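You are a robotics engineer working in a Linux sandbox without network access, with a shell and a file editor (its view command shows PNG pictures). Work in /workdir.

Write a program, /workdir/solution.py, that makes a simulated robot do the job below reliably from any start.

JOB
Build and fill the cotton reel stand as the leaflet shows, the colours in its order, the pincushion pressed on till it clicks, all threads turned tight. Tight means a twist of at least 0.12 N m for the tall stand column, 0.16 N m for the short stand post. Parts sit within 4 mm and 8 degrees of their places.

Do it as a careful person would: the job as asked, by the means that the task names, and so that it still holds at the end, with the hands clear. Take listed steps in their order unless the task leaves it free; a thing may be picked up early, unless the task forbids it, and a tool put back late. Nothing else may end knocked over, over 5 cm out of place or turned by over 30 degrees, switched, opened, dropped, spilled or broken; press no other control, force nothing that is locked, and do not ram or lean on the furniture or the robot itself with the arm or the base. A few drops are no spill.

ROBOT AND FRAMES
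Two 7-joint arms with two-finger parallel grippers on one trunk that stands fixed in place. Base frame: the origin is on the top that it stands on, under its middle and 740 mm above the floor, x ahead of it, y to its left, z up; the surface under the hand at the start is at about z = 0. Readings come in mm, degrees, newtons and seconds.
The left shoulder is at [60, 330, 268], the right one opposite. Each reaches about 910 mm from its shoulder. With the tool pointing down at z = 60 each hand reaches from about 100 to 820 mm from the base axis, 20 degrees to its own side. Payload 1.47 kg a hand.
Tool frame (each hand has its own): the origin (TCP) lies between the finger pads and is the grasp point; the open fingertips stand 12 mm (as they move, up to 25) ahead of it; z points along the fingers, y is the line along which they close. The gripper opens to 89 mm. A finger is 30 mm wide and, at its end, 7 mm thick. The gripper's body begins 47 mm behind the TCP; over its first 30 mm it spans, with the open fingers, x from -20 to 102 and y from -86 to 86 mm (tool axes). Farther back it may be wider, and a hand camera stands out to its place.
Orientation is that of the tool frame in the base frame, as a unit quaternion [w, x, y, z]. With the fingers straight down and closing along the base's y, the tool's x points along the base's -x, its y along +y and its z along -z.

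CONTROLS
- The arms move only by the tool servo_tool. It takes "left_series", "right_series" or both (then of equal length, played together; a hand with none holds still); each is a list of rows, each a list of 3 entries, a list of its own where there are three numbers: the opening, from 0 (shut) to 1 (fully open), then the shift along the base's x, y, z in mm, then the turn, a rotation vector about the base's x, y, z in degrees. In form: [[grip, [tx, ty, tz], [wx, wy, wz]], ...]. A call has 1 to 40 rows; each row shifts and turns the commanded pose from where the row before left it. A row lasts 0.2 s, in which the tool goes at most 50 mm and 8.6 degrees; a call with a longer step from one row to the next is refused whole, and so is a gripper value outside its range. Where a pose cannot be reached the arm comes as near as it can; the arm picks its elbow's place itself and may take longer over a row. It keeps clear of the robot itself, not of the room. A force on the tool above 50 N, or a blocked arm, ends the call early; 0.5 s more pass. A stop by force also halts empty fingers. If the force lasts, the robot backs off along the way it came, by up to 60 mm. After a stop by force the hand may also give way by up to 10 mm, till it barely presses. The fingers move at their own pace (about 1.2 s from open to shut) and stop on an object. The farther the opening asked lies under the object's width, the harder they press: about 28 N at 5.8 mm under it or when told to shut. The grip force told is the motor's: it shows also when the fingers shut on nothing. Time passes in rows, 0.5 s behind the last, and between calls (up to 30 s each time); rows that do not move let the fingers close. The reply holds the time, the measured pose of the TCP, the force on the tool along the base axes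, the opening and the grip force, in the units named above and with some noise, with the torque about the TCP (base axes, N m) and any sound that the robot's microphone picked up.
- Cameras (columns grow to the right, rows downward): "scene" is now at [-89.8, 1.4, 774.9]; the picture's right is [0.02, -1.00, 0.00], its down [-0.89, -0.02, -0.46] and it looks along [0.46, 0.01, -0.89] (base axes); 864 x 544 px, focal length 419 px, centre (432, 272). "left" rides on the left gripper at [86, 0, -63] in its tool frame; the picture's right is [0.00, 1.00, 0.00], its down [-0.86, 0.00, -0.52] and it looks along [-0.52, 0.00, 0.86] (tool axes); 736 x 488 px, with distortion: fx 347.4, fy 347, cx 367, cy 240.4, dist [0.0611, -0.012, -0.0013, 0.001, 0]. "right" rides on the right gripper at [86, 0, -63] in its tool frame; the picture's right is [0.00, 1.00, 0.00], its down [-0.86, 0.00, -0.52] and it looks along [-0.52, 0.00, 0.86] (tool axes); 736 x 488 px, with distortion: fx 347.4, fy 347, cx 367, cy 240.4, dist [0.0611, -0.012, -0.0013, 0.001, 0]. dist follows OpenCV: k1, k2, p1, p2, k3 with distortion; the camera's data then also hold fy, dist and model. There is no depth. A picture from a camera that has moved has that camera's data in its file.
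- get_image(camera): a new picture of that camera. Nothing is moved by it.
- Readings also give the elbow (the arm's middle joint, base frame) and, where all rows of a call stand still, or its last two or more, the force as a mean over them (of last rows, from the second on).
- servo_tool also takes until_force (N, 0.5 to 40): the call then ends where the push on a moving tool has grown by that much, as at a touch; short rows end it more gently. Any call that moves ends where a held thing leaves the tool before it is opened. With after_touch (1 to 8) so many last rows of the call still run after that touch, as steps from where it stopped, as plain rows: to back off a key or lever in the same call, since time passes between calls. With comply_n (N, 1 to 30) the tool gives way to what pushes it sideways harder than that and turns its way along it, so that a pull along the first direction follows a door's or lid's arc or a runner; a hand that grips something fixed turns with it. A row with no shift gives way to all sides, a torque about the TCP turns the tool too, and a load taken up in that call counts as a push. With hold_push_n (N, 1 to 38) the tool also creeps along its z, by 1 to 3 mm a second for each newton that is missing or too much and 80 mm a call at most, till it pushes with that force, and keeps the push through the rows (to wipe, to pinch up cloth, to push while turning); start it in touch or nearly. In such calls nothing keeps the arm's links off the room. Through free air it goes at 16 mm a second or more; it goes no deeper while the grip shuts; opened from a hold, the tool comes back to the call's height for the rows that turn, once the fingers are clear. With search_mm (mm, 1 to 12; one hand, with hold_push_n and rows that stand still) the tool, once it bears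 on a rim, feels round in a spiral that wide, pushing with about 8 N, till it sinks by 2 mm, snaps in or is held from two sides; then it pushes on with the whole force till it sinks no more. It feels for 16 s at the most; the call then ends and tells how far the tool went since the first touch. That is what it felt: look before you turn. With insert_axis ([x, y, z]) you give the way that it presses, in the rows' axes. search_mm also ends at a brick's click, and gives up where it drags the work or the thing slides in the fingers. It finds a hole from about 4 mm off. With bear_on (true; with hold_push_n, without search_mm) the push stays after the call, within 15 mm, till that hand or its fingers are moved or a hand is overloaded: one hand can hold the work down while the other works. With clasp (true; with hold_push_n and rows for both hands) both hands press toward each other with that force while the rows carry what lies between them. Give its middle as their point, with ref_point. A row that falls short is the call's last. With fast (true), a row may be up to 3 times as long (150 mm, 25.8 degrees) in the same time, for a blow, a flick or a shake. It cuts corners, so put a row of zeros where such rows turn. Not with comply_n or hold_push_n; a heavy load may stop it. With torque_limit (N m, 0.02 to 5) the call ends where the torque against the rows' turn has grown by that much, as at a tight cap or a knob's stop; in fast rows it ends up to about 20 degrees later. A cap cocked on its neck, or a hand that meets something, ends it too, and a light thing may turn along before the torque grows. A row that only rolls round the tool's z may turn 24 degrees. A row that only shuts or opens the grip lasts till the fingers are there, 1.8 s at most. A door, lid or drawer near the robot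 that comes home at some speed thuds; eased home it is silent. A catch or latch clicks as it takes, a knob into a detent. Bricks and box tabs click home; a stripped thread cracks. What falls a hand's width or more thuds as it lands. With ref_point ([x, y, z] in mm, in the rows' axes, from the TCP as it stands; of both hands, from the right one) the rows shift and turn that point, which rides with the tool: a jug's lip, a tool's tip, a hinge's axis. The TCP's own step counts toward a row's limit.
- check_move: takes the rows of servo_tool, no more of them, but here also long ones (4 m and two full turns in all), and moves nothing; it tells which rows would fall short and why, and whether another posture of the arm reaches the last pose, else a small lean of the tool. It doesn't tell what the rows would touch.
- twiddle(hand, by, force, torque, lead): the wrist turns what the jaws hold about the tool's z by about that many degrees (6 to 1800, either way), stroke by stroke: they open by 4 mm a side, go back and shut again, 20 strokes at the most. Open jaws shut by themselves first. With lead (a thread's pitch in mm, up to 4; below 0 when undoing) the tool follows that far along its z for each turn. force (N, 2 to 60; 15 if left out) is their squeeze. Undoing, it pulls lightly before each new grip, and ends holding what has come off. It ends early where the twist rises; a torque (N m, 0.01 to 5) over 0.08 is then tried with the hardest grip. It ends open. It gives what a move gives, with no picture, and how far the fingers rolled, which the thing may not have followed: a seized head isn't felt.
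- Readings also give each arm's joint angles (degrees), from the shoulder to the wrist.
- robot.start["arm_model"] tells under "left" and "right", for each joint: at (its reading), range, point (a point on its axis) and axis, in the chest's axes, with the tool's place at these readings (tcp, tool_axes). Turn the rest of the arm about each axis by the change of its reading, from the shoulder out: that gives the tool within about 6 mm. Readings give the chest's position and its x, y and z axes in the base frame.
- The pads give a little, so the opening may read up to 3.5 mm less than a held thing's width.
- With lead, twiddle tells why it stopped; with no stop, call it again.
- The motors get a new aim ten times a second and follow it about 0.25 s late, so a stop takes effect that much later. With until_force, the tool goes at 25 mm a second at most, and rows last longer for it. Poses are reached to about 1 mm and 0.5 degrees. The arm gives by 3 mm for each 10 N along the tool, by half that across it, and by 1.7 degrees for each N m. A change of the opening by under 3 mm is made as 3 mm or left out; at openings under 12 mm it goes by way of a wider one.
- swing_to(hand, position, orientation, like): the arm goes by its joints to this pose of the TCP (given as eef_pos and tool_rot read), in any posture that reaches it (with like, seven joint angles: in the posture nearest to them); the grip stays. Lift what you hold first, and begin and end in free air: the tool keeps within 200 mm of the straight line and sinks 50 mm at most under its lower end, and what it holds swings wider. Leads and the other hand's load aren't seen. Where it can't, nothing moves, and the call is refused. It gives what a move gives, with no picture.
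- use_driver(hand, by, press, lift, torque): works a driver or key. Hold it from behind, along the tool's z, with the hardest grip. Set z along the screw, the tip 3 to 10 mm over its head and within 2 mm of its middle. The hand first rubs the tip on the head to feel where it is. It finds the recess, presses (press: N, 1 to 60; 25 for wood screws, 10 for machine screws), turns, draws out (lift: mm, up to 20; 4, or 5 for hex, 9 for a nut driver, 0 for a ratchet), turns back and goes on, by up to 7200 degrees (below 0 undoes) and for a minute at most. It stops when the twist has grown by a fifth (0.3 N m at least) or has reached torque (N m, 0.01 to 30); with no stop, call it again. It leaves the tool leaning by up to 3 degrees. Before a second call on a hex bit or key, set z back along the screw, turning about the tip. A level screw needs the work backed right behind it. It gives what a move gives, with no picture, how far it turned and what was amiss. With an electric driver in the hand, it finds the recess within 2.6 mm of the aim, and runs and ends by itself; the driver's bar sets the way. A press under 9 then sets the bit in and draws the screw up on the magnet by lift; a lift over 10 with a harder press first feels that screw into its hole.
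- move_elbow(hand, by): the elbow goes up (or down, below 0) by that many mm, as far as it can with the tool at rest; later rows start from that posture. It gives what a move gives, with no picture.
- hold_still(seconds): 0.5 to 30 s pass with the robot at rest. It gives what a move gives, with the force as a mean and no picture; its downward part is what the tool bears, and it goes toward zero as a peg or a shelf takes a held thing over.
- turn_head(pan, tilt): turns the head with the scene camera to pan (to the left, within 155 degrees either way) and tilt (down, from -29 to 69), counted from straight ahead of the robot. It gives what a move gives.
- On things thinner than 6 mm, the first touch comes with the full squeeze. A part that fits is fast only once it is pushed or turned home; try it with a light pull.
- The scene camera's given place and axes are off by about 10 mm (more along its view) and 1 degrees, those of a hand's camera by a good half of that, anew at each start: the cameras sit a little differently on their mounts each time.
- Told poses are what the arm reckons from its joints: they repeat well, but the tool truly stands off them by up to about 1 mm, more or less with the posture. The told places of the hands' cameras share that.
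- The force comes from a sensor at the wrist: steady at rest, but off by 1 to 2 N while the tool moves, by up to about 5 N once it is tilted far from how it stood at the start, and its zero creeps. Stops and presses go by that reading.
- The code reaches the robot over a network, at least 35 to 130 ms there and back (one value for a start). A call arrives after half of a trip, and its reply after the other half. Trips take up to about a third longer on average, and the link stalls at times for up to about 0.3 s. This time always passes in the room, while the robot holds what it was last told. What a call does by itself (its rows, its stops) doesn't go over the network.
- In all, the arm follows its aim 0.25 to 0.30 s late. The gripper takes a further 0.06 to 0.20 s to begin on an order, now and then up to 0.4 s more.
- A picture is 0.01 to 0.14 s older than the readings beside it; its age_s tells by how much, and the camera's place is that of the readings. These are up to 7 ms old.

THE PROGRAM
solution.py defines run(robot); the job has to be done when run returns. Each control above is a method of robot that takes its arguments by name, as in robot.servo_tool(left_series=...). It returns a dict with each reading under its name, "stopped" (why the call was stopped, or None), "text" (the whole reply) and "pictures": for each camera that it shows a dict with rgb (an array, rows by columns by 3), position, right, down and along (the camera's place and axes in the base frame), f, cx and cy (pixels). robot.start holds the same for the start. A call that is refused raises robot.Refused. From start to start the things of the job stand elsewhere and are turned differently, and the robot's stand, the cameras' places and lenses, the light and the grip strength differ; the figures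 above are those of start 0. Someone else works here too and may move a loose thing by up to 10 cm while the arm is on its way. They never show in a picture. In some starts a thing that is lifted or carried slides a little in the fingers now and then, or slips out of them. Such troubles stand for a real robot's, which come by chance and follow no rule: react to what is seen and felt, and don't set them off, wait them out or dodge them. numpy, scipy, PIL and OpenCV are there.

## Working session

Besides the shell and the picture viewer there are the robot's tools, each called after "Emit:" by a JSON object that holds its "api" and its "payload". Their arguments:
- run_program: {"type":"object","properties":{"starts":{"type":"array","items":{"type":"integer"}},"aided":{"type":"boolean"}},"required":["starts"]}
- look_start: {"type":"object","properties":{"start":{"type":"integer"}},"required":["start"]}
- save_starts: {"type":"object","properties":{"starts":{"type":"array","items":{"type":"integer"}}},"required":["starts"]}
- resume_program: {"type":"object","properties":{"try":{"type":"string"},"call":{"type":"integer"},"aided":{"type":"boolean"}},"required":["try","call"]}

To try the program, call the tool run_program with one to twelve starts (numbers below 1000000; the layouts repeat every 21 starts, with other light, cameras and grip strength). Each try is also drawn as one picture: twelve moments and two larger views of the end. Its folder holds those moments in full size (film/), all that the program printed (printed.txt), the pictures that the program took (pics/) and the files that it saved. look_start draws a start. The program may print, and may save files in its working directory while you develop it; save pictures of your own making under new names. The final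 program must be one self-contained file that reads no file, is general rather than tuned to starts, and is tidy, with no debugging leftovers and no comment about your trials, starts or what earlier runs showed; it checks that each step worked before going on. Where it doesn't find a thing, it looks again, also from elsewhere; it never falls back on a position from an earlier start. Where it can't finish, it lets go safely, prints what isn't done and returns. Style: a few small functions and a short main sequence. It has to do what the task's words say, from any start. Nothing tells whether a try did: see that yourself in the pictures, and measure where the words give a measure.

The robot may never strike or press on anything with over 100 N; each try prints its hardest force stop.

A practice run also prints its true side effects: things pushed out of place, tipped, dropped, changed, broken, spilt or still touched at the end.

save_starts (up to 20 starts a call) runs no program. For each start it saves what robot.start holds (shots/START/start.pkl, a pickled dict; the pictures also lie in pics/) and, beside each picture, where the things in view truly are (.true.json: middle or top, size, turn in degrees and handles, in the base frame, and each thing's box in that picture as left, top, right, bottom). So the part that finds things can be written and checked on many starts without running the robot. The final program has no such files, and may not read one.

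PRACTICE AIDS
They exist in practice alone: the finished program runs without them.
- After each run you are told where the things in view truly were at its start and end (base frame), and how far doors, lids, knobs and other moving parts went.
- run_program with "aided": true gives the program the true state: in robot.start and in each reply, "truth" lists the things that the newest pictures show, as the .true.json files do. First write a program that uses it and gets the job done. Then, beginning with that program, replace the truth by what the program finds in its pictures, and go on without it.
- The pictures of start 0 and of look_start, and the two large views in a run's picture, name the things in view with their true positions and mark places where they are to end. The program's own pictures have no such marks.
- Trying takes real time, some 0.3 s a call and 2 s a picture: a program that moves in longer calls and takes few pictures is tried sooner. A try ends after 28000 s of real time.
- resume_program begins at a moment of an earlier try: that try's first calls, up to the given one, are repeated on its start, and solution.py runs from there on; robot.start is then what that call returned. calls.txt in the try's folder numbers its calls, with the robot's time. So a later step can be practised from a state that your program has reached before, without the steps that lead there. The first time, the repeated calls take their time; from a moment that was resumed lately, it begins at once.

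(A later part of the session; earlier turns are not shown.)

```bash
cd /workdir && wc -l src/*.py && cat src/e_job.py
```

```text
  232 src/a_shapes.py
  342 src/b_vision.py
  127 src/c_motion.py
   84 src/d_plan.py
  401 src/e_job.py
 1186 total


# ---------------------------------------------------------------- the job


class Step(NamedTuple):
    part: Thing
    support: Thing
    seat: np.ndarray    # where the part's underside ends, in the support's frame
    depth: float    # how far above that it first meets the support
    proud: float = 0    # how far above it the part rests till it is turned or pressed home
    twist: float = 0    # N m that make its thread tight


def leaflet(foot, pins):
    """The steps of the leaflet. The corners count anticlockwise from the far left one."""
    column = Thing("tall stand column", COLUMN, "walnut", 80, 25.5)
    plate = Thing("upper tier plate", PLATE, "walnut", 35, 26.7)
    post = Thing("short stand post", POST, "walnut", 52, 24.9)
    cushion = Thing("pincushion", CUSHION, "crimson", 28, 42)
    large = {0: "green", 3: "blue", 2: "yellow", 1: "red"}
    small = {0: "white", 3: "pink", 2: "white", 1: "pink"}
    return [
        Step(column, foot, FOOT_TOP * Z, 12, 4.6, 0.12),
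        *[Step(pins[k], foot, HOLE_CIRCLE * CORNERS[k] + 6 * Z, 14) for k in range(4)],
        *[Step(Thing(f"large {paint} reel", LARGE_REEL, paint, 44, 31.6), pins[k], 14 * Z, 50)
          for k, paint in large.items()],
        Step(plate, column, 85 * Z, 37),
        Step(post, column, 111.5 * Z, 10.5, 4.8, 0.16),
        *[Step(Thing(f"small {paint} reel {k // 2 + 1}", SMALL_REEL, paint, 34, 22.9), plate,
               PLATE_CIRCLE * CORNERS[k] + 8 * Z, 34) for k, paint in small.items()],
        Step(cushion, post, 52 * Z, 9, 1.2),
    ]


# Where to try in turn, along and across the camera's view, when a part lands beside its place.
FEELERS = np.array([(0, 0), (1.2, 0), (-1.2, 0), (0, 1.2), (0, -1.2), (1.8, 1), (-1.8, -1), (1.8, -1), (-1.8, 1)])


def around(place, within):
    return place[:2] - within, place[:2] + within


class Job:
    def __init__(self, robot):
        self.arms = [Arm(robot, "left"), Arm(robot, "right")]
        self.arm = self.arms[0]    # the one at work
        self.fixtures = [Thing("head pole", HEAD_POLE, "iron"),
                         *[Thing("arm base " + arm.hand, ARM_BASE, "white", p=arm.shoulder * [1, 1, 0])
                           for arm in self.arms]]
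        pins = [Thing(f"brass pin {k + 1}", PIN, "brass", 63, 6.7, slot) for k, slot in enumerate(SLOTS)]
        self.foot, self.block = Thing("foot", FOOT, "iron"), Thing("pin block", BLOCK, "beech", riders=pins)
        self.steps = leaflet(self.foot, pins[:])
        self.found, self.far, self.tried = [], 475, Counter()

    def others(self, *things):
        """All things whose places are known, but for these and their riders."""
        bases = self.fixtures + self.found + [arm.load for arm in self.arms if arm.load]
        return [thing for base in bases if base not in things for thing in (base, *base.riders) if thing not in things]

    def accept(self, thing, pose):
        thing.move(pose.p, pose.R)
        if thing not in self.others():
            self.found.append(thing)

    def forget(self, thing):
        for group in (self.found, self.block.riders, self.foot.riders):
            if thing in group:
                group.remove(thing)

    def use(self, arm):
        self.arm = arm
        for other in self.arms:
            if other is not arm:
                other.park()
        return arm

    # ------------------------------------------------------------ finding

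    def look_round(self, turned=0, radius=410):
        views = []
        for arm, azimuths in zip(self.arms, ((-60, -12, 35), (35, -12, -60))):
            self.use(arm)
            for azimuth in (np.array(azimuths) + turned) * arm.side:
                if arm.travel(arm.outward(azimuth, radius, 330), tool(azimuth, -15)):
                    views.append(arm.look())
        return views

    def look_closely(self, arm, place):
        """Views of the place from all round."""
        self.use(arm)
        place = np.minimum(place, [self.far - 100, np.inf, 0])
        azimuth = bearing(place - arm.shoulder)
        p = arm.outward(azimuth, np.clip(apart(place, arm.shoulder), 240, 530), 60 if self.foot.riders else 0)
        if arm.travel(p * [1, 1, 0] + TRAVEL_HEIGHT * Z, tool(azimuth - 110)):
            for roll, z, pitch in ((-110, 280, 0), (-55, 180, 0), (0, 260, -20), (0, 180, 0), (55, 180, 0),
                                   (110, 180, 0), (110, 280, 0)):
                arm.line(p + z * Z, tool(azimuth + roll, pitch))
                yield arm.look()

    def table(self):
        return (-40, self.foot.p[1] - 500), (570, self.foot.p[1] + 500)

    def survey(self):
        """Finds the foot, calibrates both cameras on it and finds the parts."""
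        views = self.look_round()
        self.accept(self.foot, detect(self.foot, views, self.fixtures, ((60, -450), (480, 450))).thing)
        for arm in self.arms[::-1]:
            views += self.look_closely(arm, self.foot.p)
            foot = calibrate(arm, [view for view in views if view.arm is arm], self.foot)
            if foot is None:
                raise Trouble("the rings of the foot are not to be seen")
            self.foot.move(foot.p, attitude(wrap(bearing(foot.R[:, 0]), 90)))
        parts = [step.part for step in self.steps if step.part.shape is not PIN]
        for thing in sorted([self.block, *parts], key=lambda t: -t.shape.span * t.shape.height):
            match = detect(thing, views, self.others(thing), self.table())
            if match.good:
                self.accept(thing, match.thing)
                self.far = max(self.far, thing.p[0] + thing.shape.radius + 20)

    def search(self, thing):
        """Looks for the thing all over the table; from close by as well, unless it plainly stands somewhere."""
        self.forget(thing)
        others, close = self.others(thing), []
        for turned, radius in ((0, 410), (20, 300), (-15, 500)):
            match = find(thing, self.look_round(turned, radius) + close, others, self.table())
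            if match.edge > 0.15 and (match.thing.tilt > 1 or not match.sure):
                place = match.thing.middle
                close = list(self.look_closely(min(self.arms, key=lambda arm: apart(arm.shoulder, place)), place))
                match = find(thing, close, others, around(place, 50)) if close else match
            if match.good:
                return self.accept(thing, match.thing)
        raise Trouble(f"the {thing.name} is not to be found")

    def measure(self, thing, view):
        """Measures the thing again. If it has been moved, finds it anew before raising Trouble."""
        others, before = self.others(thing), thing.p
        match = fit_resting(thing, [view], others, 5)
        seen = match.likely or (match := detect(thing, [view], others, around(before, 130))).sure
        if seen:
            self.accept(thing, match.thing)
        else:
            self.search(thing)
        if not seen or apart(thing.p, before) > 8:
            raise Trouble(f"the {thing.name} was not where it had been")

    # ------------------------------------------------------------ carrying

    def goal(self, step):
        lead = 2.5 if step.part.shape is PLATE else 0    # tightening the post takes the plate back by as much
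        return step.part.at(step.support.world(step.seat), turn(lead * Z) @ self.foot.R)

    def placings(self, arm, part, goal, p, R):
        """The cost and pose of each way in which the arm, holding the part from p, R, can set it at the goal."""
        others = self.others(part)
        poses = [(awkwardness(arm, *pose, goal, part.width + 9, others, self.far), *pose)
                 for pose in placing_poses(part, goal, p, R)]
        return sorted((pose for pose in poses if pose[0] < np.inf), key=lambda pose: pose[0])

    def grips(self, part, goal=None):
        """The grips with which an arm can take the part, and set it at the goal if one is given; the easiest first."""
        grips, others = [], self.others(part)
        for arm, (end, pitch, facings, cost) in product(self.arms, ways_to_grip(part)):
            cost += self.tried[part.name, arm, pitch] ** 2
            if goal:
                placings = pitch < 90 and self.placings(arm, end, goal, *grip_pose(end, facings[0], pitch))
                cost += placings[0][0] if placings else np.inf
            picks = [(awkwardness(arm, *grip_pose(end, facing, pitch), end, part.width + 14, others, self.far), facing)
                     for facing in facings if cost < np.inf]
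            grips += [Grip(cost + pick, arm, end, facing, pitch) for pick, facing in sorted(picks)[:5]]
        return sorted((grip for grip in grips if grip.cost < 100), key=lambda grip: grip.cost)

    def hover(self, part, grip):
        """Brings the hand down to just over the part, measuring it on the way. Returns the pose in which to grip."""
        grip.arm.opening = part.width + 14
        for height in (95, 35 if part.lying else max(35, part.shape.height - part.grasp + 32)):
            p, R = grip_pose(part, grip.facing, grip.pitch)
            grip.arm.line(p + height * (Z - 0.5 * part.lying * R[:, 2] * [1, 1, 0]), R)
            view = grip.arm.look()
            if part in self.block.riders:
                self.measure(self.block, view)
            self.measure(part, view)
        self.tried[part.name, grip.arm, grip.pitch] += 1
        return grip_pose(part, grip.facing, grip.pitch)

    def pick_up(self, part, grips):
        """Takes the part with the first of these grips that is in reach, and returns the arm; None if none is."""
        grip = next((g for g in grips if self.use(g.arm).get_over(*grip_pose(g.part, g.facing, g.pitch))), None)
        if grip is None:
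            return None
        self.accept(part, grip.part)
        arm, (p, R) = grip.arm, self.hover(part, grip)
        if arm.line(p + 8 * Z, R, step=5, until_force=5) or not part.lying and arm.line(p, step=4, until_force=5):
            raise Trouble(f"the fingers met something beside the {part.name}")
        if part.lying:
            arm.line(p - 5.5 * Z, step=1.5, until_force=3)
        arm.grip(0)
        if abs(arm.width - part.width) > 3:
            arm.release(max(arm.width, part.width))
            raise Trouble(f"the fingers missed the {part.name}")
        part.move(part.p + (arm.p - part.p) @ arm.R[:, 1] * arm.R[:, 1], part.R)
        self.forget(part)
        arm.load = part
        arm.line(arm.p + 30 * Z, step=10)
        return arm

    def rests(self, arm, goal):
        """Poses on free spots of the table where the arm can leave its load; those handy for the goal first."""
        part, rests = arm.load, []
        spots = grid_over(((150, -240), (self.far - 60, 400)))[::12, ::12].reshape(-1, 3)
        room = np.min([other.distance(spots) for other in self.others(part)], 0)
        for spot in spots[np.argsort(0.1 * apart(spots, (goal.p + arm.p) / 2) - room.clip(0, 80))[:10]]:
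            for rest in resting_poses(part, spot, bearing(goal.R[:, 0])):
                for cost, p, R in self.placings(arm, part, rest, arm.p, arm.R)[:1]:
                    rests.append((cost + min([grip.cost for grip in self.grips(rest, goal)] + [100]), p, R))
        return [rest[1:] for rest in sorted(rests, key=lambda rest: rest[0])]

    def put_down(self, arm, goal):
        part = arm.load
        for p, R in self.rests(self.use(arm), goal):
            if arm.get_over(p, R):
                arm.line(p + 60 * Z, R)
                arm.line(p + 8 * Z, step=5, until_force=4) or arm.line(p - 8 * Z, step=2, until_force=3)
                arm.release(part.width)
                self.accept(part, part.at(part.p - part.bottom * Z, attitude(bearing(part.R[:, 1]) - 90, part.tilt)))
                return arm.line(arm.p + 30 * Z, step=15)
        raise Trouble(f"there is no room to put down the {part.name}")

    def fetch(self, part, goal):
        """Takes the part so that it can be set at the goal. Where no grip does that, lays it out better first."""
        holder = self.block if part in self.block.riders else part
        if holder not in self.found:
            self.search(holder)
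        for _ in range(3):
            if arm := self.pick_up(part, self.grips(part, goal)):
                return arm
            if arm := self.pick_up(part, self.grips(part)):
                self.put_down(arm, goal)
        raise Trouble(f"no hand can get at the {part.name}")

    # ------------------------------------------------------------ fitting

    def watch(self, arm):
        """Measures how the part is held and where the stand is, and returns the view."""
        view = arm.look()
        self.accept(arm.load, fit_held(arm.load, view, self.others(arm.load)).thing)
        self.measure(self.foot, view)
        return view

    def aim(self, arm, step):
        """Carries the part over its place, and measures what it is to go on."""
        part, support = step.part, step.support
        for _, p, R in self.placings(self.use(arm), part, self.goal(step), arm.p, arm.R):
            if arm.get_over(p, R):
                break
        else:
            self.put_down(arm, self.goal(step))
            raise Trouble(f"the {part.name} has to be gripped anew")
        arm.line(p + (step.depth + max(42, 2.8 * part.shape.radius)) * Z, R)
        view = self.watch(arm)
        if support is not self.foot:
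            match = self.fit_seated(support, [view])
            if match.edge > 0.27:
                self.accept(support, match.thing)

    def fit_seated(self, part, views):
        if part.shape is PIN:
            return fit(part, views, self.others(part), [], [4 * X, 4 * Y])
        return fit_resting(part, views, self.others(part), 4)

    def enter(self, arm, step, force):
        """Feels for the mouth of the part's seat, and returns how far beside the expected place it was."""
        part, across = step.part, arm.R[:, 1]
        mouth = step.support.world(step.seat + step.depth * Z)
        for offset in FEELERS @ np.array([np.cross(Z, across), across]):
            arm.bring(mouth + offset + 14 * Z, righting(part, self.goal(step)))
            arm.bring(mouth + offset + 4 * Z, step=4)
            arm.bring(mouth + offset - 7 * Z, step=2, until_force=force)
            if part.p[2] < mouth[2] - 3:
                return offset
            arm.line(arm.p + 16 * Z, step=8)
            self.watch(arm)
        raise Trouble(f"the {part.name} does not go in")

    def insert(self, arm, step):
        part, force = step.part, 3 if step.part.shape is PIN else 7
        offset, rest = self.enter(arm, step, force), step.support.world(step.seat + step.proud * Z)
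        for _ in range(3):
            if part.p[2] > rest[2] + 1.5:
                arm.bring(rest + offset - 4 * Z, step=4, until_force=force + 3)
        if part.p[2] > rest[2] + 2.5:
            raise Trouble(f"the {part.name} does not go home")
        self.measure(self.foot, arm.look())

    def place(self, step):
        """Sets the part on its seat, and lets go of it."""
        arm = next((arm for arm in self.arms if arm.load), None) or self.fetch(step.part, self.goal(step))
        arm.sounds = ""
        try:
            self.aim(arm, step)
            self.insert(arm, step)
        except Slip:
            if not self.seen_in_place(arm, step, step.proud):
                raise
        arm.release(step.part.width)
        self.foot.riders.append(step.part)

    def recentre(self, arm, part):
        """Sets the open fingers straight round the part that rests on its seat."""
        arm.opening = part.width + 9
        arm.line(part.p + part.grasp * Z, tool(bearing(arm.R[:, 1]) + 90), step=5)

    def screw(self, arm, step):
        part = step.part
        self.recentre(arm, part)
        for _ in range(4):
            if arm.read(arm.robot.twiddle(hand=arm.hand, by=1800, force=20, torque=0.28, lead=1.25)):
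                break
        slack, twists = arm.twist, []
        arm.grip(0)
        while len(twists) < 15 and (len(twists) < 4 or max(twists) < step.twist + 0.05):
            arm.play([arm.row(spin=-2 * Z), arm.row(), arm.row()])
            twists.append(arm.twist - slack)
        arm.release(part.width)
        if max(twists) < step.twist + 0.05:
            raise Trouble(f"the {part.name} does not get tight")

    def press(self, arm, step):
        self.recentre(arm, step.part)
        arm.grip(0)
        for force in (26, 32, 38):
            arm.line(arm.p - 20 * Z, step=2, until_force=force)
            if "snap" in arm.sounds or "click" in arm.sounds:
                return arm.release(step.part.width)
        arm.release(step.part.width)
        raise Trouble(f"the {step.part.name} does not click")

    def glimpses(self, arm, place):
        """Draws the hand back, and gives views of the place: from there, then from other sides."""
        arm.line(arm.p + 30 * Z, step=15)
        arm.line(arm.p + 55 * Z)
        yield arm.look()
        facing = bearing(arm.R[:, 1]) + 90
        for turned in (90, -90, 180):
            if arm.travel(place * [1, 1, 0] + TRAVEL_HEIGHT * Z, tool(facing + turned)):
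                yield arm.look()

    def seen_in_place(self, arm, step, proud=0):
        """Whether the part is seen on its seat: plainly from one side, or else from several."""
        views = []
        for view in self.glimpses(arm, self.goal(step).p):
            views.append(view)
            foot = fit_resting(self.foot, [view], self.others(self.foot), 5)
            if foot.likely:
                self.accept(self.foot, foot.thing)
            goal = self.goal(step)
            match = self.fit_seated(goal.at(goal.p + proud * Z), views)
            if match.good and (match.edge > 0.45 or len(views) > 1):
                step.part.move(match.thing.p, match.thing.R)
                return True
        return False

    def do(self, step):
        if step.part not in self.foot.riders:
            self.place(step)
        if step.twist:
            self.screw(self.arm, step)
        elif step.proud:
            self.press(self.arm, step)
        self.forget(step.part)
        if not self.seen_in_place(self.arm, step):
            raise Trouble(f"the {step.part.name} is not in its place")
        self.foot.riders.append(step.part)

    def leave(self):
        """Puts down what is still held, and takes both hands clear."""
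        for arm in self.arms:
            for step in self.steps:
                if step.part is arm.load:
                    self.put_down(arm, self.goal(step))
            arm.park()


def persist(action, *arguments, tries=7):
    for _ in range(tries):
        try:
            action(*arguments)
            return True
        except Trouble as trouble:
            print(trouble)
    return False


def run(robot):
    job = Job(robot)
    left = job.steps[:]
    if persist(job.survey):
        while left and persist(job.do, left[0]):
            left.pop(0)
    persist(job.leave)
    print("not done: " + ", ".join(step.part.name for step in left) if left else "the stand is built")
```

```bash
cd /workdir && cat src/c_motion.py src/d_plan.py
```

```text
# ---------------------------------------------------------------- moving

TRAVEL_HEIGHT, FULL_OPENING, WRIST = 300, 88.7, 247


class Trouble(Exception):
    """Something did not go as planned."""


class Slip(Trouble):
    """A part has slipped out of the fingers."""


def tool(facing, pitch=0):
    """Fingers down, with the camera on the side given by facing; pitch leans the hand over to that side."""
    return turn(facing * Z) @ np.diag([1., -1, -1]) @ turn(-pitch * Y)


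def upright(R):
    """The tool turned fingers down, if it leans far. The arm swings safely only between such poses."""
    return R if R[2, 2] < -0.82 else tool(bearing(R[:, 1]) + 90)


class Arm:
    def __init__(self, robot, hand):
        self.robot, self.hand = robot, hand
        self.shoulder = np.add(robot.start["chest position"], robot.start["arm_model"][hand]["point"][0])
        self.side = np.sign(self.shoulder[1])
        self.opening, self.load, self.mount, self.sounds = FULL_OPENING, None, np.zeros(6), ""
        self.read(robot.start)

    def read(self, reply):
        """Takes in the readings, and returns why the call was stopped, if it was."""
        p, R = np.array(reply[self.hand + "_eef_pos"]), rotation_of(reply[self.hand + "_tool_rot"])
        if self.load:
            self.load.move(p + R @ self.R.T @ (self.load.p - self.p), R @ self.R.T @ self.load.R)
        self.p, self.R, self.width = p, R, reply[self.hand + "_grip_width"]
        self.twist = reply[self.hand + "_torque"][2]
        self.sounds += str(reply.get("heard") or "")
        if self.load and self.width < self.load.width - 3.6:
            lost, self.load = self.load, None
            raise Slip(f"the {lost.name} slipped out of the fingers")
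        return reply["stopped"]

    def row(self, shift=STILL, spin=STILL):
        return [self.opening / FULL_OPENING, shift.tolist(), spin.tolist()]

    def play(self, rows, **options):
        return self.read(self.robot.servo_tool(**{self.hand + "_series": rows}, **options))

    def grip(self, opening):
        self.opening = opening
        self.play([self.row()])

    def release(self, width):
        self.load = None
        self.grip(width + 9)

    def line(self, p, R=None, step=45, **options):
        """Goes straight to this pose. With until_force, returns whether it touched something on the way."""
        spin = STILL if R is None else turn_between(self.R, R)
        count = int(max(np.linalg.norm(p - self.p) / step, np.linalg.norm(spin) / 8)) + 1
        row = self.row((p - self.p) / count, spin / count)
        for done in range(0, count, 40):
            stopped = self.play([row] * min(40, count - done), **options)
            if stopped and not options:
                raise Trouble(f"the {self.hand} arm was {stopped}")
            if stopped:
                return True
        return False

    def bring(self, place, spin=np.eye(3), **options):
        """Shifts the load to this place, and turns it."""
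        return self.line(place + spin @ (self.p - self.load.p), spin @ self.R, **options)

    def posture(self, p, R):
        """For this pose: the wrist's distance and bearing from the shoulder, and the roll of the hand."""
        wrist = p - WRIST * R[:, 2] - self.shoulder
        return np.linalg.norm(wrist), bearing(wrist), wrap(bearing(R[:, 1]) + 90 - bearing(wrist))

    def outward(self, azimuth, radius, z):
        return self.shoulder * [1, 1, 0] + radius * heading(azimuth) + z * Z

    def swing(self, p, R):
        _, azimuth, roll = self.posture(p, R)
        like = [20 - self.side * azimuth, -15, -20, 120, 0, 75, self.side * roll]    # the elbow a little outward
        quaternion = np.roll(Rotation.from_matrix(R).as_quat(), 1)
        stopped = self.read(self.robot.swing_to(hand=self.hand, position=p.tolist(), orientation=quaternion.tolist(),
                                                like=np.array(like).tolist()))
        if stopped:
            raise Trouble(f"the {self.hand} arm was {stopped}")

    def rise(self):
        if self.p[2] < TRAVEL_HEIGHT - 30:
            self.line(self.p + (TRAVEL_HEIGHT - self.p[2]) * Z, upright(self.R))

    def travel(self, p, R):
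        """Goes high over everything to this pose; on a long way round, the arm is drawn in. False if it can't."""
        self.rise()
        start, end = self.posture(self.p, self.R)[1], self.posture(p, R)[1]
        try:
            for azimuth in np.linspace(start, end, int(abs(end - start) / 80) + 2)[1:-1]:
                self.swing(self.outward(azimuth, 400, TRAVEL_HEIGHT), turn((azimuth - end) * Z) @ R)
            self.swing(p, R)
        except self.robot.Refused:
            return False
        return True

    def get_over(self, p, R):
        """Goes to where the tool can sink straight to this pose. False if it can't."""
        if not self.travel(p + (TRAVEL_HEIGHT - p[2]) * Z, upright(R)):
            return False
        rows = [self.row((p - self.p) / 8, turn_between(self.R, R) / 8)] * 8
        return "every row is in reach" in self.robot.check_move(**{self.hand + "_series": rows})["text"]

    def park(self):
        if self.side * self.posture(self.p, self.R)[1] < 100:
            azimuth = 115 * self.side
            if not self.travel(self.outward(azimuth, 450, 330), tool(azimuth)):
                self.line(self.outward(self.posture(self.p, self.R)[1], 330, TRAVEL_HEIGHT))
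                self.travel(self.outward(azimuth, 450, 330), tool(azimuth))

    def look(self):
        self.read(self.robot.hold_still(seconds=0.5))
        return View(self, self.robot.get_image(camera=self.hand)["pictures"][self.hand])


# ---------------------------------------------------------------- choosing how to hold a part


class Grip(NamedTuple):
    cost: float
    arm: Arm
    part: Thing    # either end of a lying reel or pin may be taken as its top
    facing: float
    pitch: float


def ways_to_grip(part):
    """Each is the part, the pitch of the hand against its axis, the possible facings and a cost."""
    if part.lying:
        ends = [part, part.reversed()] if part.shape in (PIN, LARGE_REEL, SMALL_REEL) else [part]
        return [(end, pitch, [180], pitch / 5) for end in ends for pitch in (30, 45, 60, 90, 120)]
    rate = 0.2 if part.shape in (LARGE_REEL, SMALL_REEL) else 0.6
    return [(part, pitch, range(0, 360, part.shape.period or 15), abs(pitch) * rate) for pitch in (0, 15, 30, -15)]


def grip_pose(part, facing, pitch):
    """The tool's pose for this grip. At any pitch the fingertips stay as far from a standing part's underside.

    A lying part is taken with the lower corners of the fingertips, which then feel for what it lies on."""
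    R, lean = part.R @ tool(facing, pitch), np.radians(pitch)
    if part.lying:
        along = part.shape.height / 2 + 16 if pitch == 90 else part.grasp - 13
        return part.world(np.array([0.4 * part.width - 2.5, 0, along])) - R @ [-16, 0, 25], R
    return part.world((part.grasp - PAD + 13 * (np.cos(lean) - 1) + 16 * abs(np.sin(lean))) * Z) - PAD * R[:, 2], R


def resting_poses(part, spot, yaw):
    """The part on the table at this spot: standing, then lying in various directions."""
    for R in [attitude(yaw)] + [attitude(way, part.shape.flat) for way in range(0, 360, 60)]:
        rest = part.at(spot - part.shape.height / 2 * R[:, 2], R)
        yield rest.at(rest.p - rest.bottom * Z)


def placing_poses(part, goal, p, R):
    """The poses in which a tool that holds the part from p, R has it at the goal."""
    for yaw in range(0, 360, part.shape.period or 15):
        carried = goal.R @ turn(yaw * Z) @ part.R.T
        yield goal.p + carried @ (p - part.p), carried @ R


def righting(part, goal):
    """The least turn that stands the part as it is to stand at the goal."""
    yaw = wrap(bearing(goal.R[:, 0]) - bearing(part.R[:, 0]), part.shape.period) if part.shape.period else 0
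    return turn(yaw * Z) @ turn(np.degrees(np.cross(part.R[:, 2], Z)))


def hulls(things):
    return np.vstack([thing.world(thing.shape.hull) for thing in things])


def clearance(p, R, opening, things):
    boxes = np.array(hand_boxes(opening)).reshape(-1, 1, 3, 2)
    points = (hulls(things) - p) @ R
    points[:, 1] = np.abs(points[:, 1])
    points = points[apart(points, STILL) < 135]
    return np.linalg.norm(np.maximum(boxes[..., 0] - points, points - boxes[..., 1]).clip(0), axis=2).min(initial=50)


def awkwardness(arm, p, R, part, opening, others, far):
    """0 for an easy pose at the part; infinite if it is out of reach or the hand would hit something.

    Beyond x = far stands the leaflet, leaning back."""
    for pose in (p + (TRAVEL_HEIGHT - p[2]) * Z, upright(R)), (p, R):
        reach, azimuth, roll = arm.posture(*pose)
        if not 175 < reach < 695 or abs(roll) > 160 or abs(azimuth) > 150:
            return np.inf
    corners = p + hand_corners(opening).reshape(-1, 3) @ R.T
    room = min(clearance(p, R, opening, others), (far + 0.4 * corners[:, 2] - corners[:, 0]).min())
    wrist = p - WRIST * R[:, 2]
    if wrist[2] < 210:
        room = min(room, np.linalg.norm(hulls(others) - wrist, axis=1).min() - 110)
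    if min(room, corners[:, 2].min() + 1, clearance(p, R, opening, [part])) < 1.5:
        return np.inf
    crowding = max(0, 240 - apart(np.array([p, wrist]), arm.shoulder * [1, -1, 1]).min())
    hidden = 1 - unhidden(part.world(part.shape.spots), p + R @ CAMERA, others).mean()
    return (max(0, 14 - room) / 3 + max(0, abs(reach - 440) - 170) / 25 + (roll / 110) ** 2 + reach / 600
            + (crowding / 15) ** 2 + 4 * hidden)
```

```bash
cd /workdir && cat src/a_shapes.py
```

```text
"""Builds and fills the cotton reel stand. Lengths are in mm and angles in degrees, in the base frame."""
from collections import Counter
from dataclasses import dataclass, field, replace
from itertools import product
from typing import NamedTuple

import cv2
import numpy as np
from scipy.ndimage import gaussian_filter, minimum_filter1d, shift
from scipy.optimize import least_squares
from scipy.spatial.transform import Rotation

X, Y, Z = np.eye(3)
STILL = np.zeros(3)


def wrap(angle, period=360):
    return (angle + period / 2) % period - period / 2


def heading(angle):
    angle = np.radians(angle)
    return np.stack([np.cos(angle), np.sin(angle), 0 * angle], -1)


def bearing(v):
    return np.degrees(np.arctan2(v[1], v[0]))


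def unit(v):
    return v / (np.linalg.norm(v, axis=-1, keepdims=True) + 1e-9)


def apart(p, q):
    """Distance as seen from above."""
    return np.linalg.norm((p - q)[..., :2], axis=-1)


def turn(vector):
    return Rotation.from_rotvec(vector, degrees=True).as_matrix()


def attitude(yaw, tilt=0):
    return turn(yaw * Z) @ turn(tilt * Y)


def turn_between(start, end):
    return Rotation.from_matrix(end @ start.T).as_rotvec(degrees=True)


def rotation_of(quaternion):
    return Rotation.from_quat(np.roll(quaternion, -1)).as_matrix()


def circle(z, r, n):
    return r * heading(np.arange(n) * 360 / n) + z * Z


# ---------------------------------------------------------------- what the things are like

# Darkest and lightest brightness, then red over green and yellow over blue: logarithms, relative to the table.
PAINTS = {
    "green": (-1.0, -0.1, -0.38, 0.25), "blue": (-1.0, -0.1, -0.30, -0.50),
    "yellow": (-0.7, 0.2, 0.17, 0.91), "red": (-1.0, -0.1, 0.73, 0.45),
    "white": (0.25, 0.9, 0.03, 0.05), "pink": (-0.6, 0.3, 0.41, 0.10),
    "crimson": (-1.0, -0.2, 0.75, 0.30), "walnut": (-1.1, -0.3, 0.30, 0.38),
    "iron": (-0.9, -0.25, -0.18, 0.01), "beech": (-0.25, 0.2, 0.21, 0.41), "brass": (-1.0, 0.5, 0.19, 0.74),
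}
FOOT_TOP, HOLE_CIRCLE, PLATE_CIRCLE = 20, 64, 32.5
CORNERS = heading(45 + 90 * np.arange(4))
RINGS = HOLE_CIRCLE * CORNERS + FOOT_TOP * Z
SLOTS = np.outer([-51, -17, 17, 51], X) + 5 * Z


class Shape:
    """Turned bodies side by side. Each is (place, profile, rims), with profile and rims as (height, radius).

    Its colour shows at the spots, or along the core when it lies; the halo lies round them and shows another."""

    def __init__(self, *bodies, spots, period=0, flat=90):
        self.flat = flat    # its tilt when it lies on the table
        self.period = period    # it looks the same after a turn by this much; 0 if it is round
        self.bodies = [(place, *np.array(profile, float).T) for place, profile, _ in bodies]
        self.height = max(z[-1] for _, z, _ in self.bodies)
        self.radius = self.span = max(np.linalg.norm(place) + r.max() for place, _, r in self.bodies)
        self.spots = np.vstack([circle(z, r, 12) for z, r in spots])
        self.halo = np.vstack([circle(z, self.radius + 7, 12) for z, _ in spots])
        self.core = np.outer(np.linspace(0.12, 0.88, 9), self.bodies[0][1][-1] * Z)
        rims, skin = [], []
        for place, _, circles in bodies:
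            for z, r in circles:
                ring = circle(0, r, int(np.clip(2.5 * r, 16, 80)))
                rims.append(np.stack([place + ring + z * Z, np.cross(Z, unit(ring))]))
        for place, zs, rs in self.bodies:
            for z in np.arange(zs[0] + 1, zs[-1], 2.5):
                low, r, high = np.interp([z - 0.5, z, z + 0.5], zs, rs)
                skin.append(np.stack([place + circle(z, r, 36), unit(circle(low - high, 1, 36))]))
        self.rim, self.tangent = np.hstack(rims)
        self.skin, self.normal = np.hstack(skin)
        self.hull = np.vstack([self.rim, self.spots, self.skin[::7]])

    def contains(self, points):
        return np.any([apart(points, place) < np.interp(points[..., 2], z, r, 0, 0) - 0.2
                       for place, z, r in self.bodies], 0)


class Box(Shape):
    def __init__(self, length, width, height):
        self.half = np.array([length, width, height]) / 2
        self.period, self.height, self.radius, self.span = 180, height, width / 2, length / 2
        corners = np.array([(-1, -1, 0), (1, -1, 0), (1, 1, 0), (-1, 1, 0)]) * self.half
        sides = np.roll(corners, -1, 0) - corners
        edge = np.vstack([corners + k * sides for k in np.arange(0, 1, 0.05)])
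        self.rim, self.tangent = np.vstack([edge, edge + height * Z]), np.tile(unit(sides), (40, 1))
        self.spots, self.halo = 0.7 * edge[::3] + height * Z, edge[::3] * [1.2, 1.7, 0] + height / 2 * Z
        self.skin = self.normal = np.empty((0, 3))
        self.hull = np.vstack([self.rim, self.spots])

    def contains(self, points):
        return (np.abs(points - self.height / 2 * Z) < self.half - 0.2).all(-1)


def rod(radius, low, high, place=STILL):
    """A round bar with a bevelled tip."""
    return place, [(low, radius), (high - 1.5, radius), (high, radius - 1.2)], [(low, radius), (high, radius - 1.2)]


def reel(radius, height, bore):
    def both_ends(end):
        return end + [(height - z, r) for z, r in end[::-1]]

    profile = both_ends([(0, radius), (3.5, radius), (3.6, radius - 0.7)])
    rims = both_ends([(1.2, bore), (0, bore + 2.2), (0, radius - 1.3), (0.7, radius), (3.8, radius - 0.7)])
    return Shape((STILL, profile, rims), spots=[(height, 0.66 * radius)])


FOOT = Shape((STILL, [(0, 87), (10, 87), (19, 83.6), (FOOT_TOP, 82)], [(0, 87), (10, 87), (19, 83.6)]),
             *[(HOLE_CIRCLE * c, [(19, 1), (19.1, 1)], [(FOOT_TOP, 3.9), (FOOT_TOP, 6.6)]) for c in CORNERS],
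             spots=[(FOOT_TOP, 45), (FOOT_TOP, 76)], period=90)
COLUMN = Shape((STILL, [(0, 17.8), (7, 17.8), (25, 10.3), (35, 13), (45, 10.3), (52, 12.9), (85, 12.9)],
                [(0.5, 17.8), (83.7, 12.9), (85, 11.7)]), rod(4.1, 85, 122),
               spots=[(10, 9), (45, 7), (80, 9)], flat=93.6)
PIN = Shape(rod(3.3, 1.7, 64), spots=[(30, 1.5), (45, 1.5), (60, 1.5)])
PLATE = Shape((STILL, [(0, 45.6), (8, 45.6), (8.1, 13.4), (26, 13.4)], [(0, 45.6), (8, 45.6), (25.5, 13.4), (26, 4.6)]),
              *[rod(2.6, 8, 42, PLATE_CIRCLE * c) for c in CORNERS], spots=[(8, 22), (8, 39)], period=90)
POST = Shape((STILL, [(0, 12.3), (14, 11.8), (20.5, 8.5), (26, 12.2), (32, 12.6), (51, 12.6), (52, 11.4)],
              [(0.9, 12.3), (50.6, 12.6), (52, 11.4)]), rod(3.9, 52, 61), spots=[(8, 8), (28, 8), (48, 8)])
CUSHION = Shape((STILL, [(0, 5), (2.4, 21), (10, 21), (11, 18), (16, 20.3), (21, 21), (26, 20.3), (30, 18), (34, 13.5), (37, 6)],
                 [(3.5, 20.8), (14.4, 19.9)]), spots=[(24, 14), (33, 6)])
LARGE_REEL, SMALL_REEL, BLOCK = reel(15.8, 42, 4.2), reel(11.5, 28, 3.7), Box(140, 40, 22)
ARM_BASE = Shape((STILL, [(0, 63), (10, 63), (11, 46), (330, 46)], [(0, 63)]), spots=[(10, 55)])
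HEAD_POLE = Shape((STILL, [(0, 55), (130, 50), (131, 28), (600, 28)], [(0, 55)]), spots=[(130, 40)])


@dataclass(eq=False)
class Thing:
    """A thing at some place. Its copies, at other places, count as the same thing."""
    name: str
    shape: Shape
    paint: str
    grasp: float = 0    # height of the grasp point over its underside
    width: float = 0    # its width there
    p: np.ndarray = field(default_factory=STILL.copy)    # middle of its underside
    R: np.ndarray = field(default_factory=lambda: np.eye(3))
    riders: list = field(default_factory=list)    # the things that stand on it

    def __eq__(self, other):
        return self.name == other.name

    @property
    def middle(self):
        return self.world(self.shape.height / 2 * Z)

    @property
    def bottom(self):
        return self.world(self.shape.hull)[:, 2].min()

    @property
    def tilt(self):
        return np.degrees(np.arccos(self.R[2, 2].clip(-1, 1)))

    @property
    def lying(self):
        return self.tilt > 40

    def distance(self, points):
        """From its outline, as seen from above. Its outline is taken as a line with a width."""
        half = (self.shape.span - self.shape.radius) * self.R[:, 0] + self.shape.height / 2 * self.R[:, 2]
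        along = (points - self.middle)[..., :2] @ half[:2] / (half[:2] @ half[:2] + 1e-6)
        return apart(points, self.middle + along.clip(-1, 1)[..., None] * half) - self.shape.radius

    def world(self, points):
        return self.p + points @ self.R.T

    def local(self, points):
        return (points - self.p) @ self.R

    def move(self, p, R):
        for rider in self.riders:
            rider.move(p + R @ self.local(rider.p), R @ self.R.T @ rider.R)
        self.p, self.R = p, R

    def at(self, p, R=None):
        """A copy of it, moved there."""
        copy = replace(self, riders=[replace(rider) for rider in self.riders])
        copy.move(p, self.R if R is None else R)
        return copy

    def reversed(self):
        """A copy of a lying part, with its ends changed over."""
        return self.at(self.world(self.shape.height * Z), self.R * [1, -1, -1])


CAMERA = np.array([86, 0, -63])    # in the tool frame
PAD = 12    # from the TCP to where the pads bear on a part


def hand_boxes(width):
    """The hand as boxes (x from, to; |y| from, to; z from, to) in the tool frame, the fingers first."""
    gap = width / 2
    tip = np.sqrt(55 ** 2 - (gap - 9) ** 2) - 30
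    return [(-16, 16, gap, gap + 7, tip - 42, tip), (-9, 9, gap, gap + 13, tip - 42, tip - 9),
            (-14, 14, gap, gap + 18, tip - 72, tip - 42), (-7, 7, gap, gap + 32, tip - 72, tip - 50),
            (-7, 7, gap, 53 + 0.4 * width, -80, tip - 62), (-26, 26, 0, 50, -80, -47), (-38, 38, 0, 52, -130, -80),
            (-58, -35, 0, 16, -124, -78), (38, 80, 0, 8, -120, -92), (72, 112, 0, 22, -102, -55),
            (-50, 50, 0, 50, -300, -130)]


def hand_corners(width):
    """The eight corners of each of these boxes, and of its mirror image."""
    return np.array([[(x, side * y, z) for x in box[:2] for y in box[2:4] for z in box[4:]]
                     for box in hand_boxes(width) for side in (-1, 1)])
```

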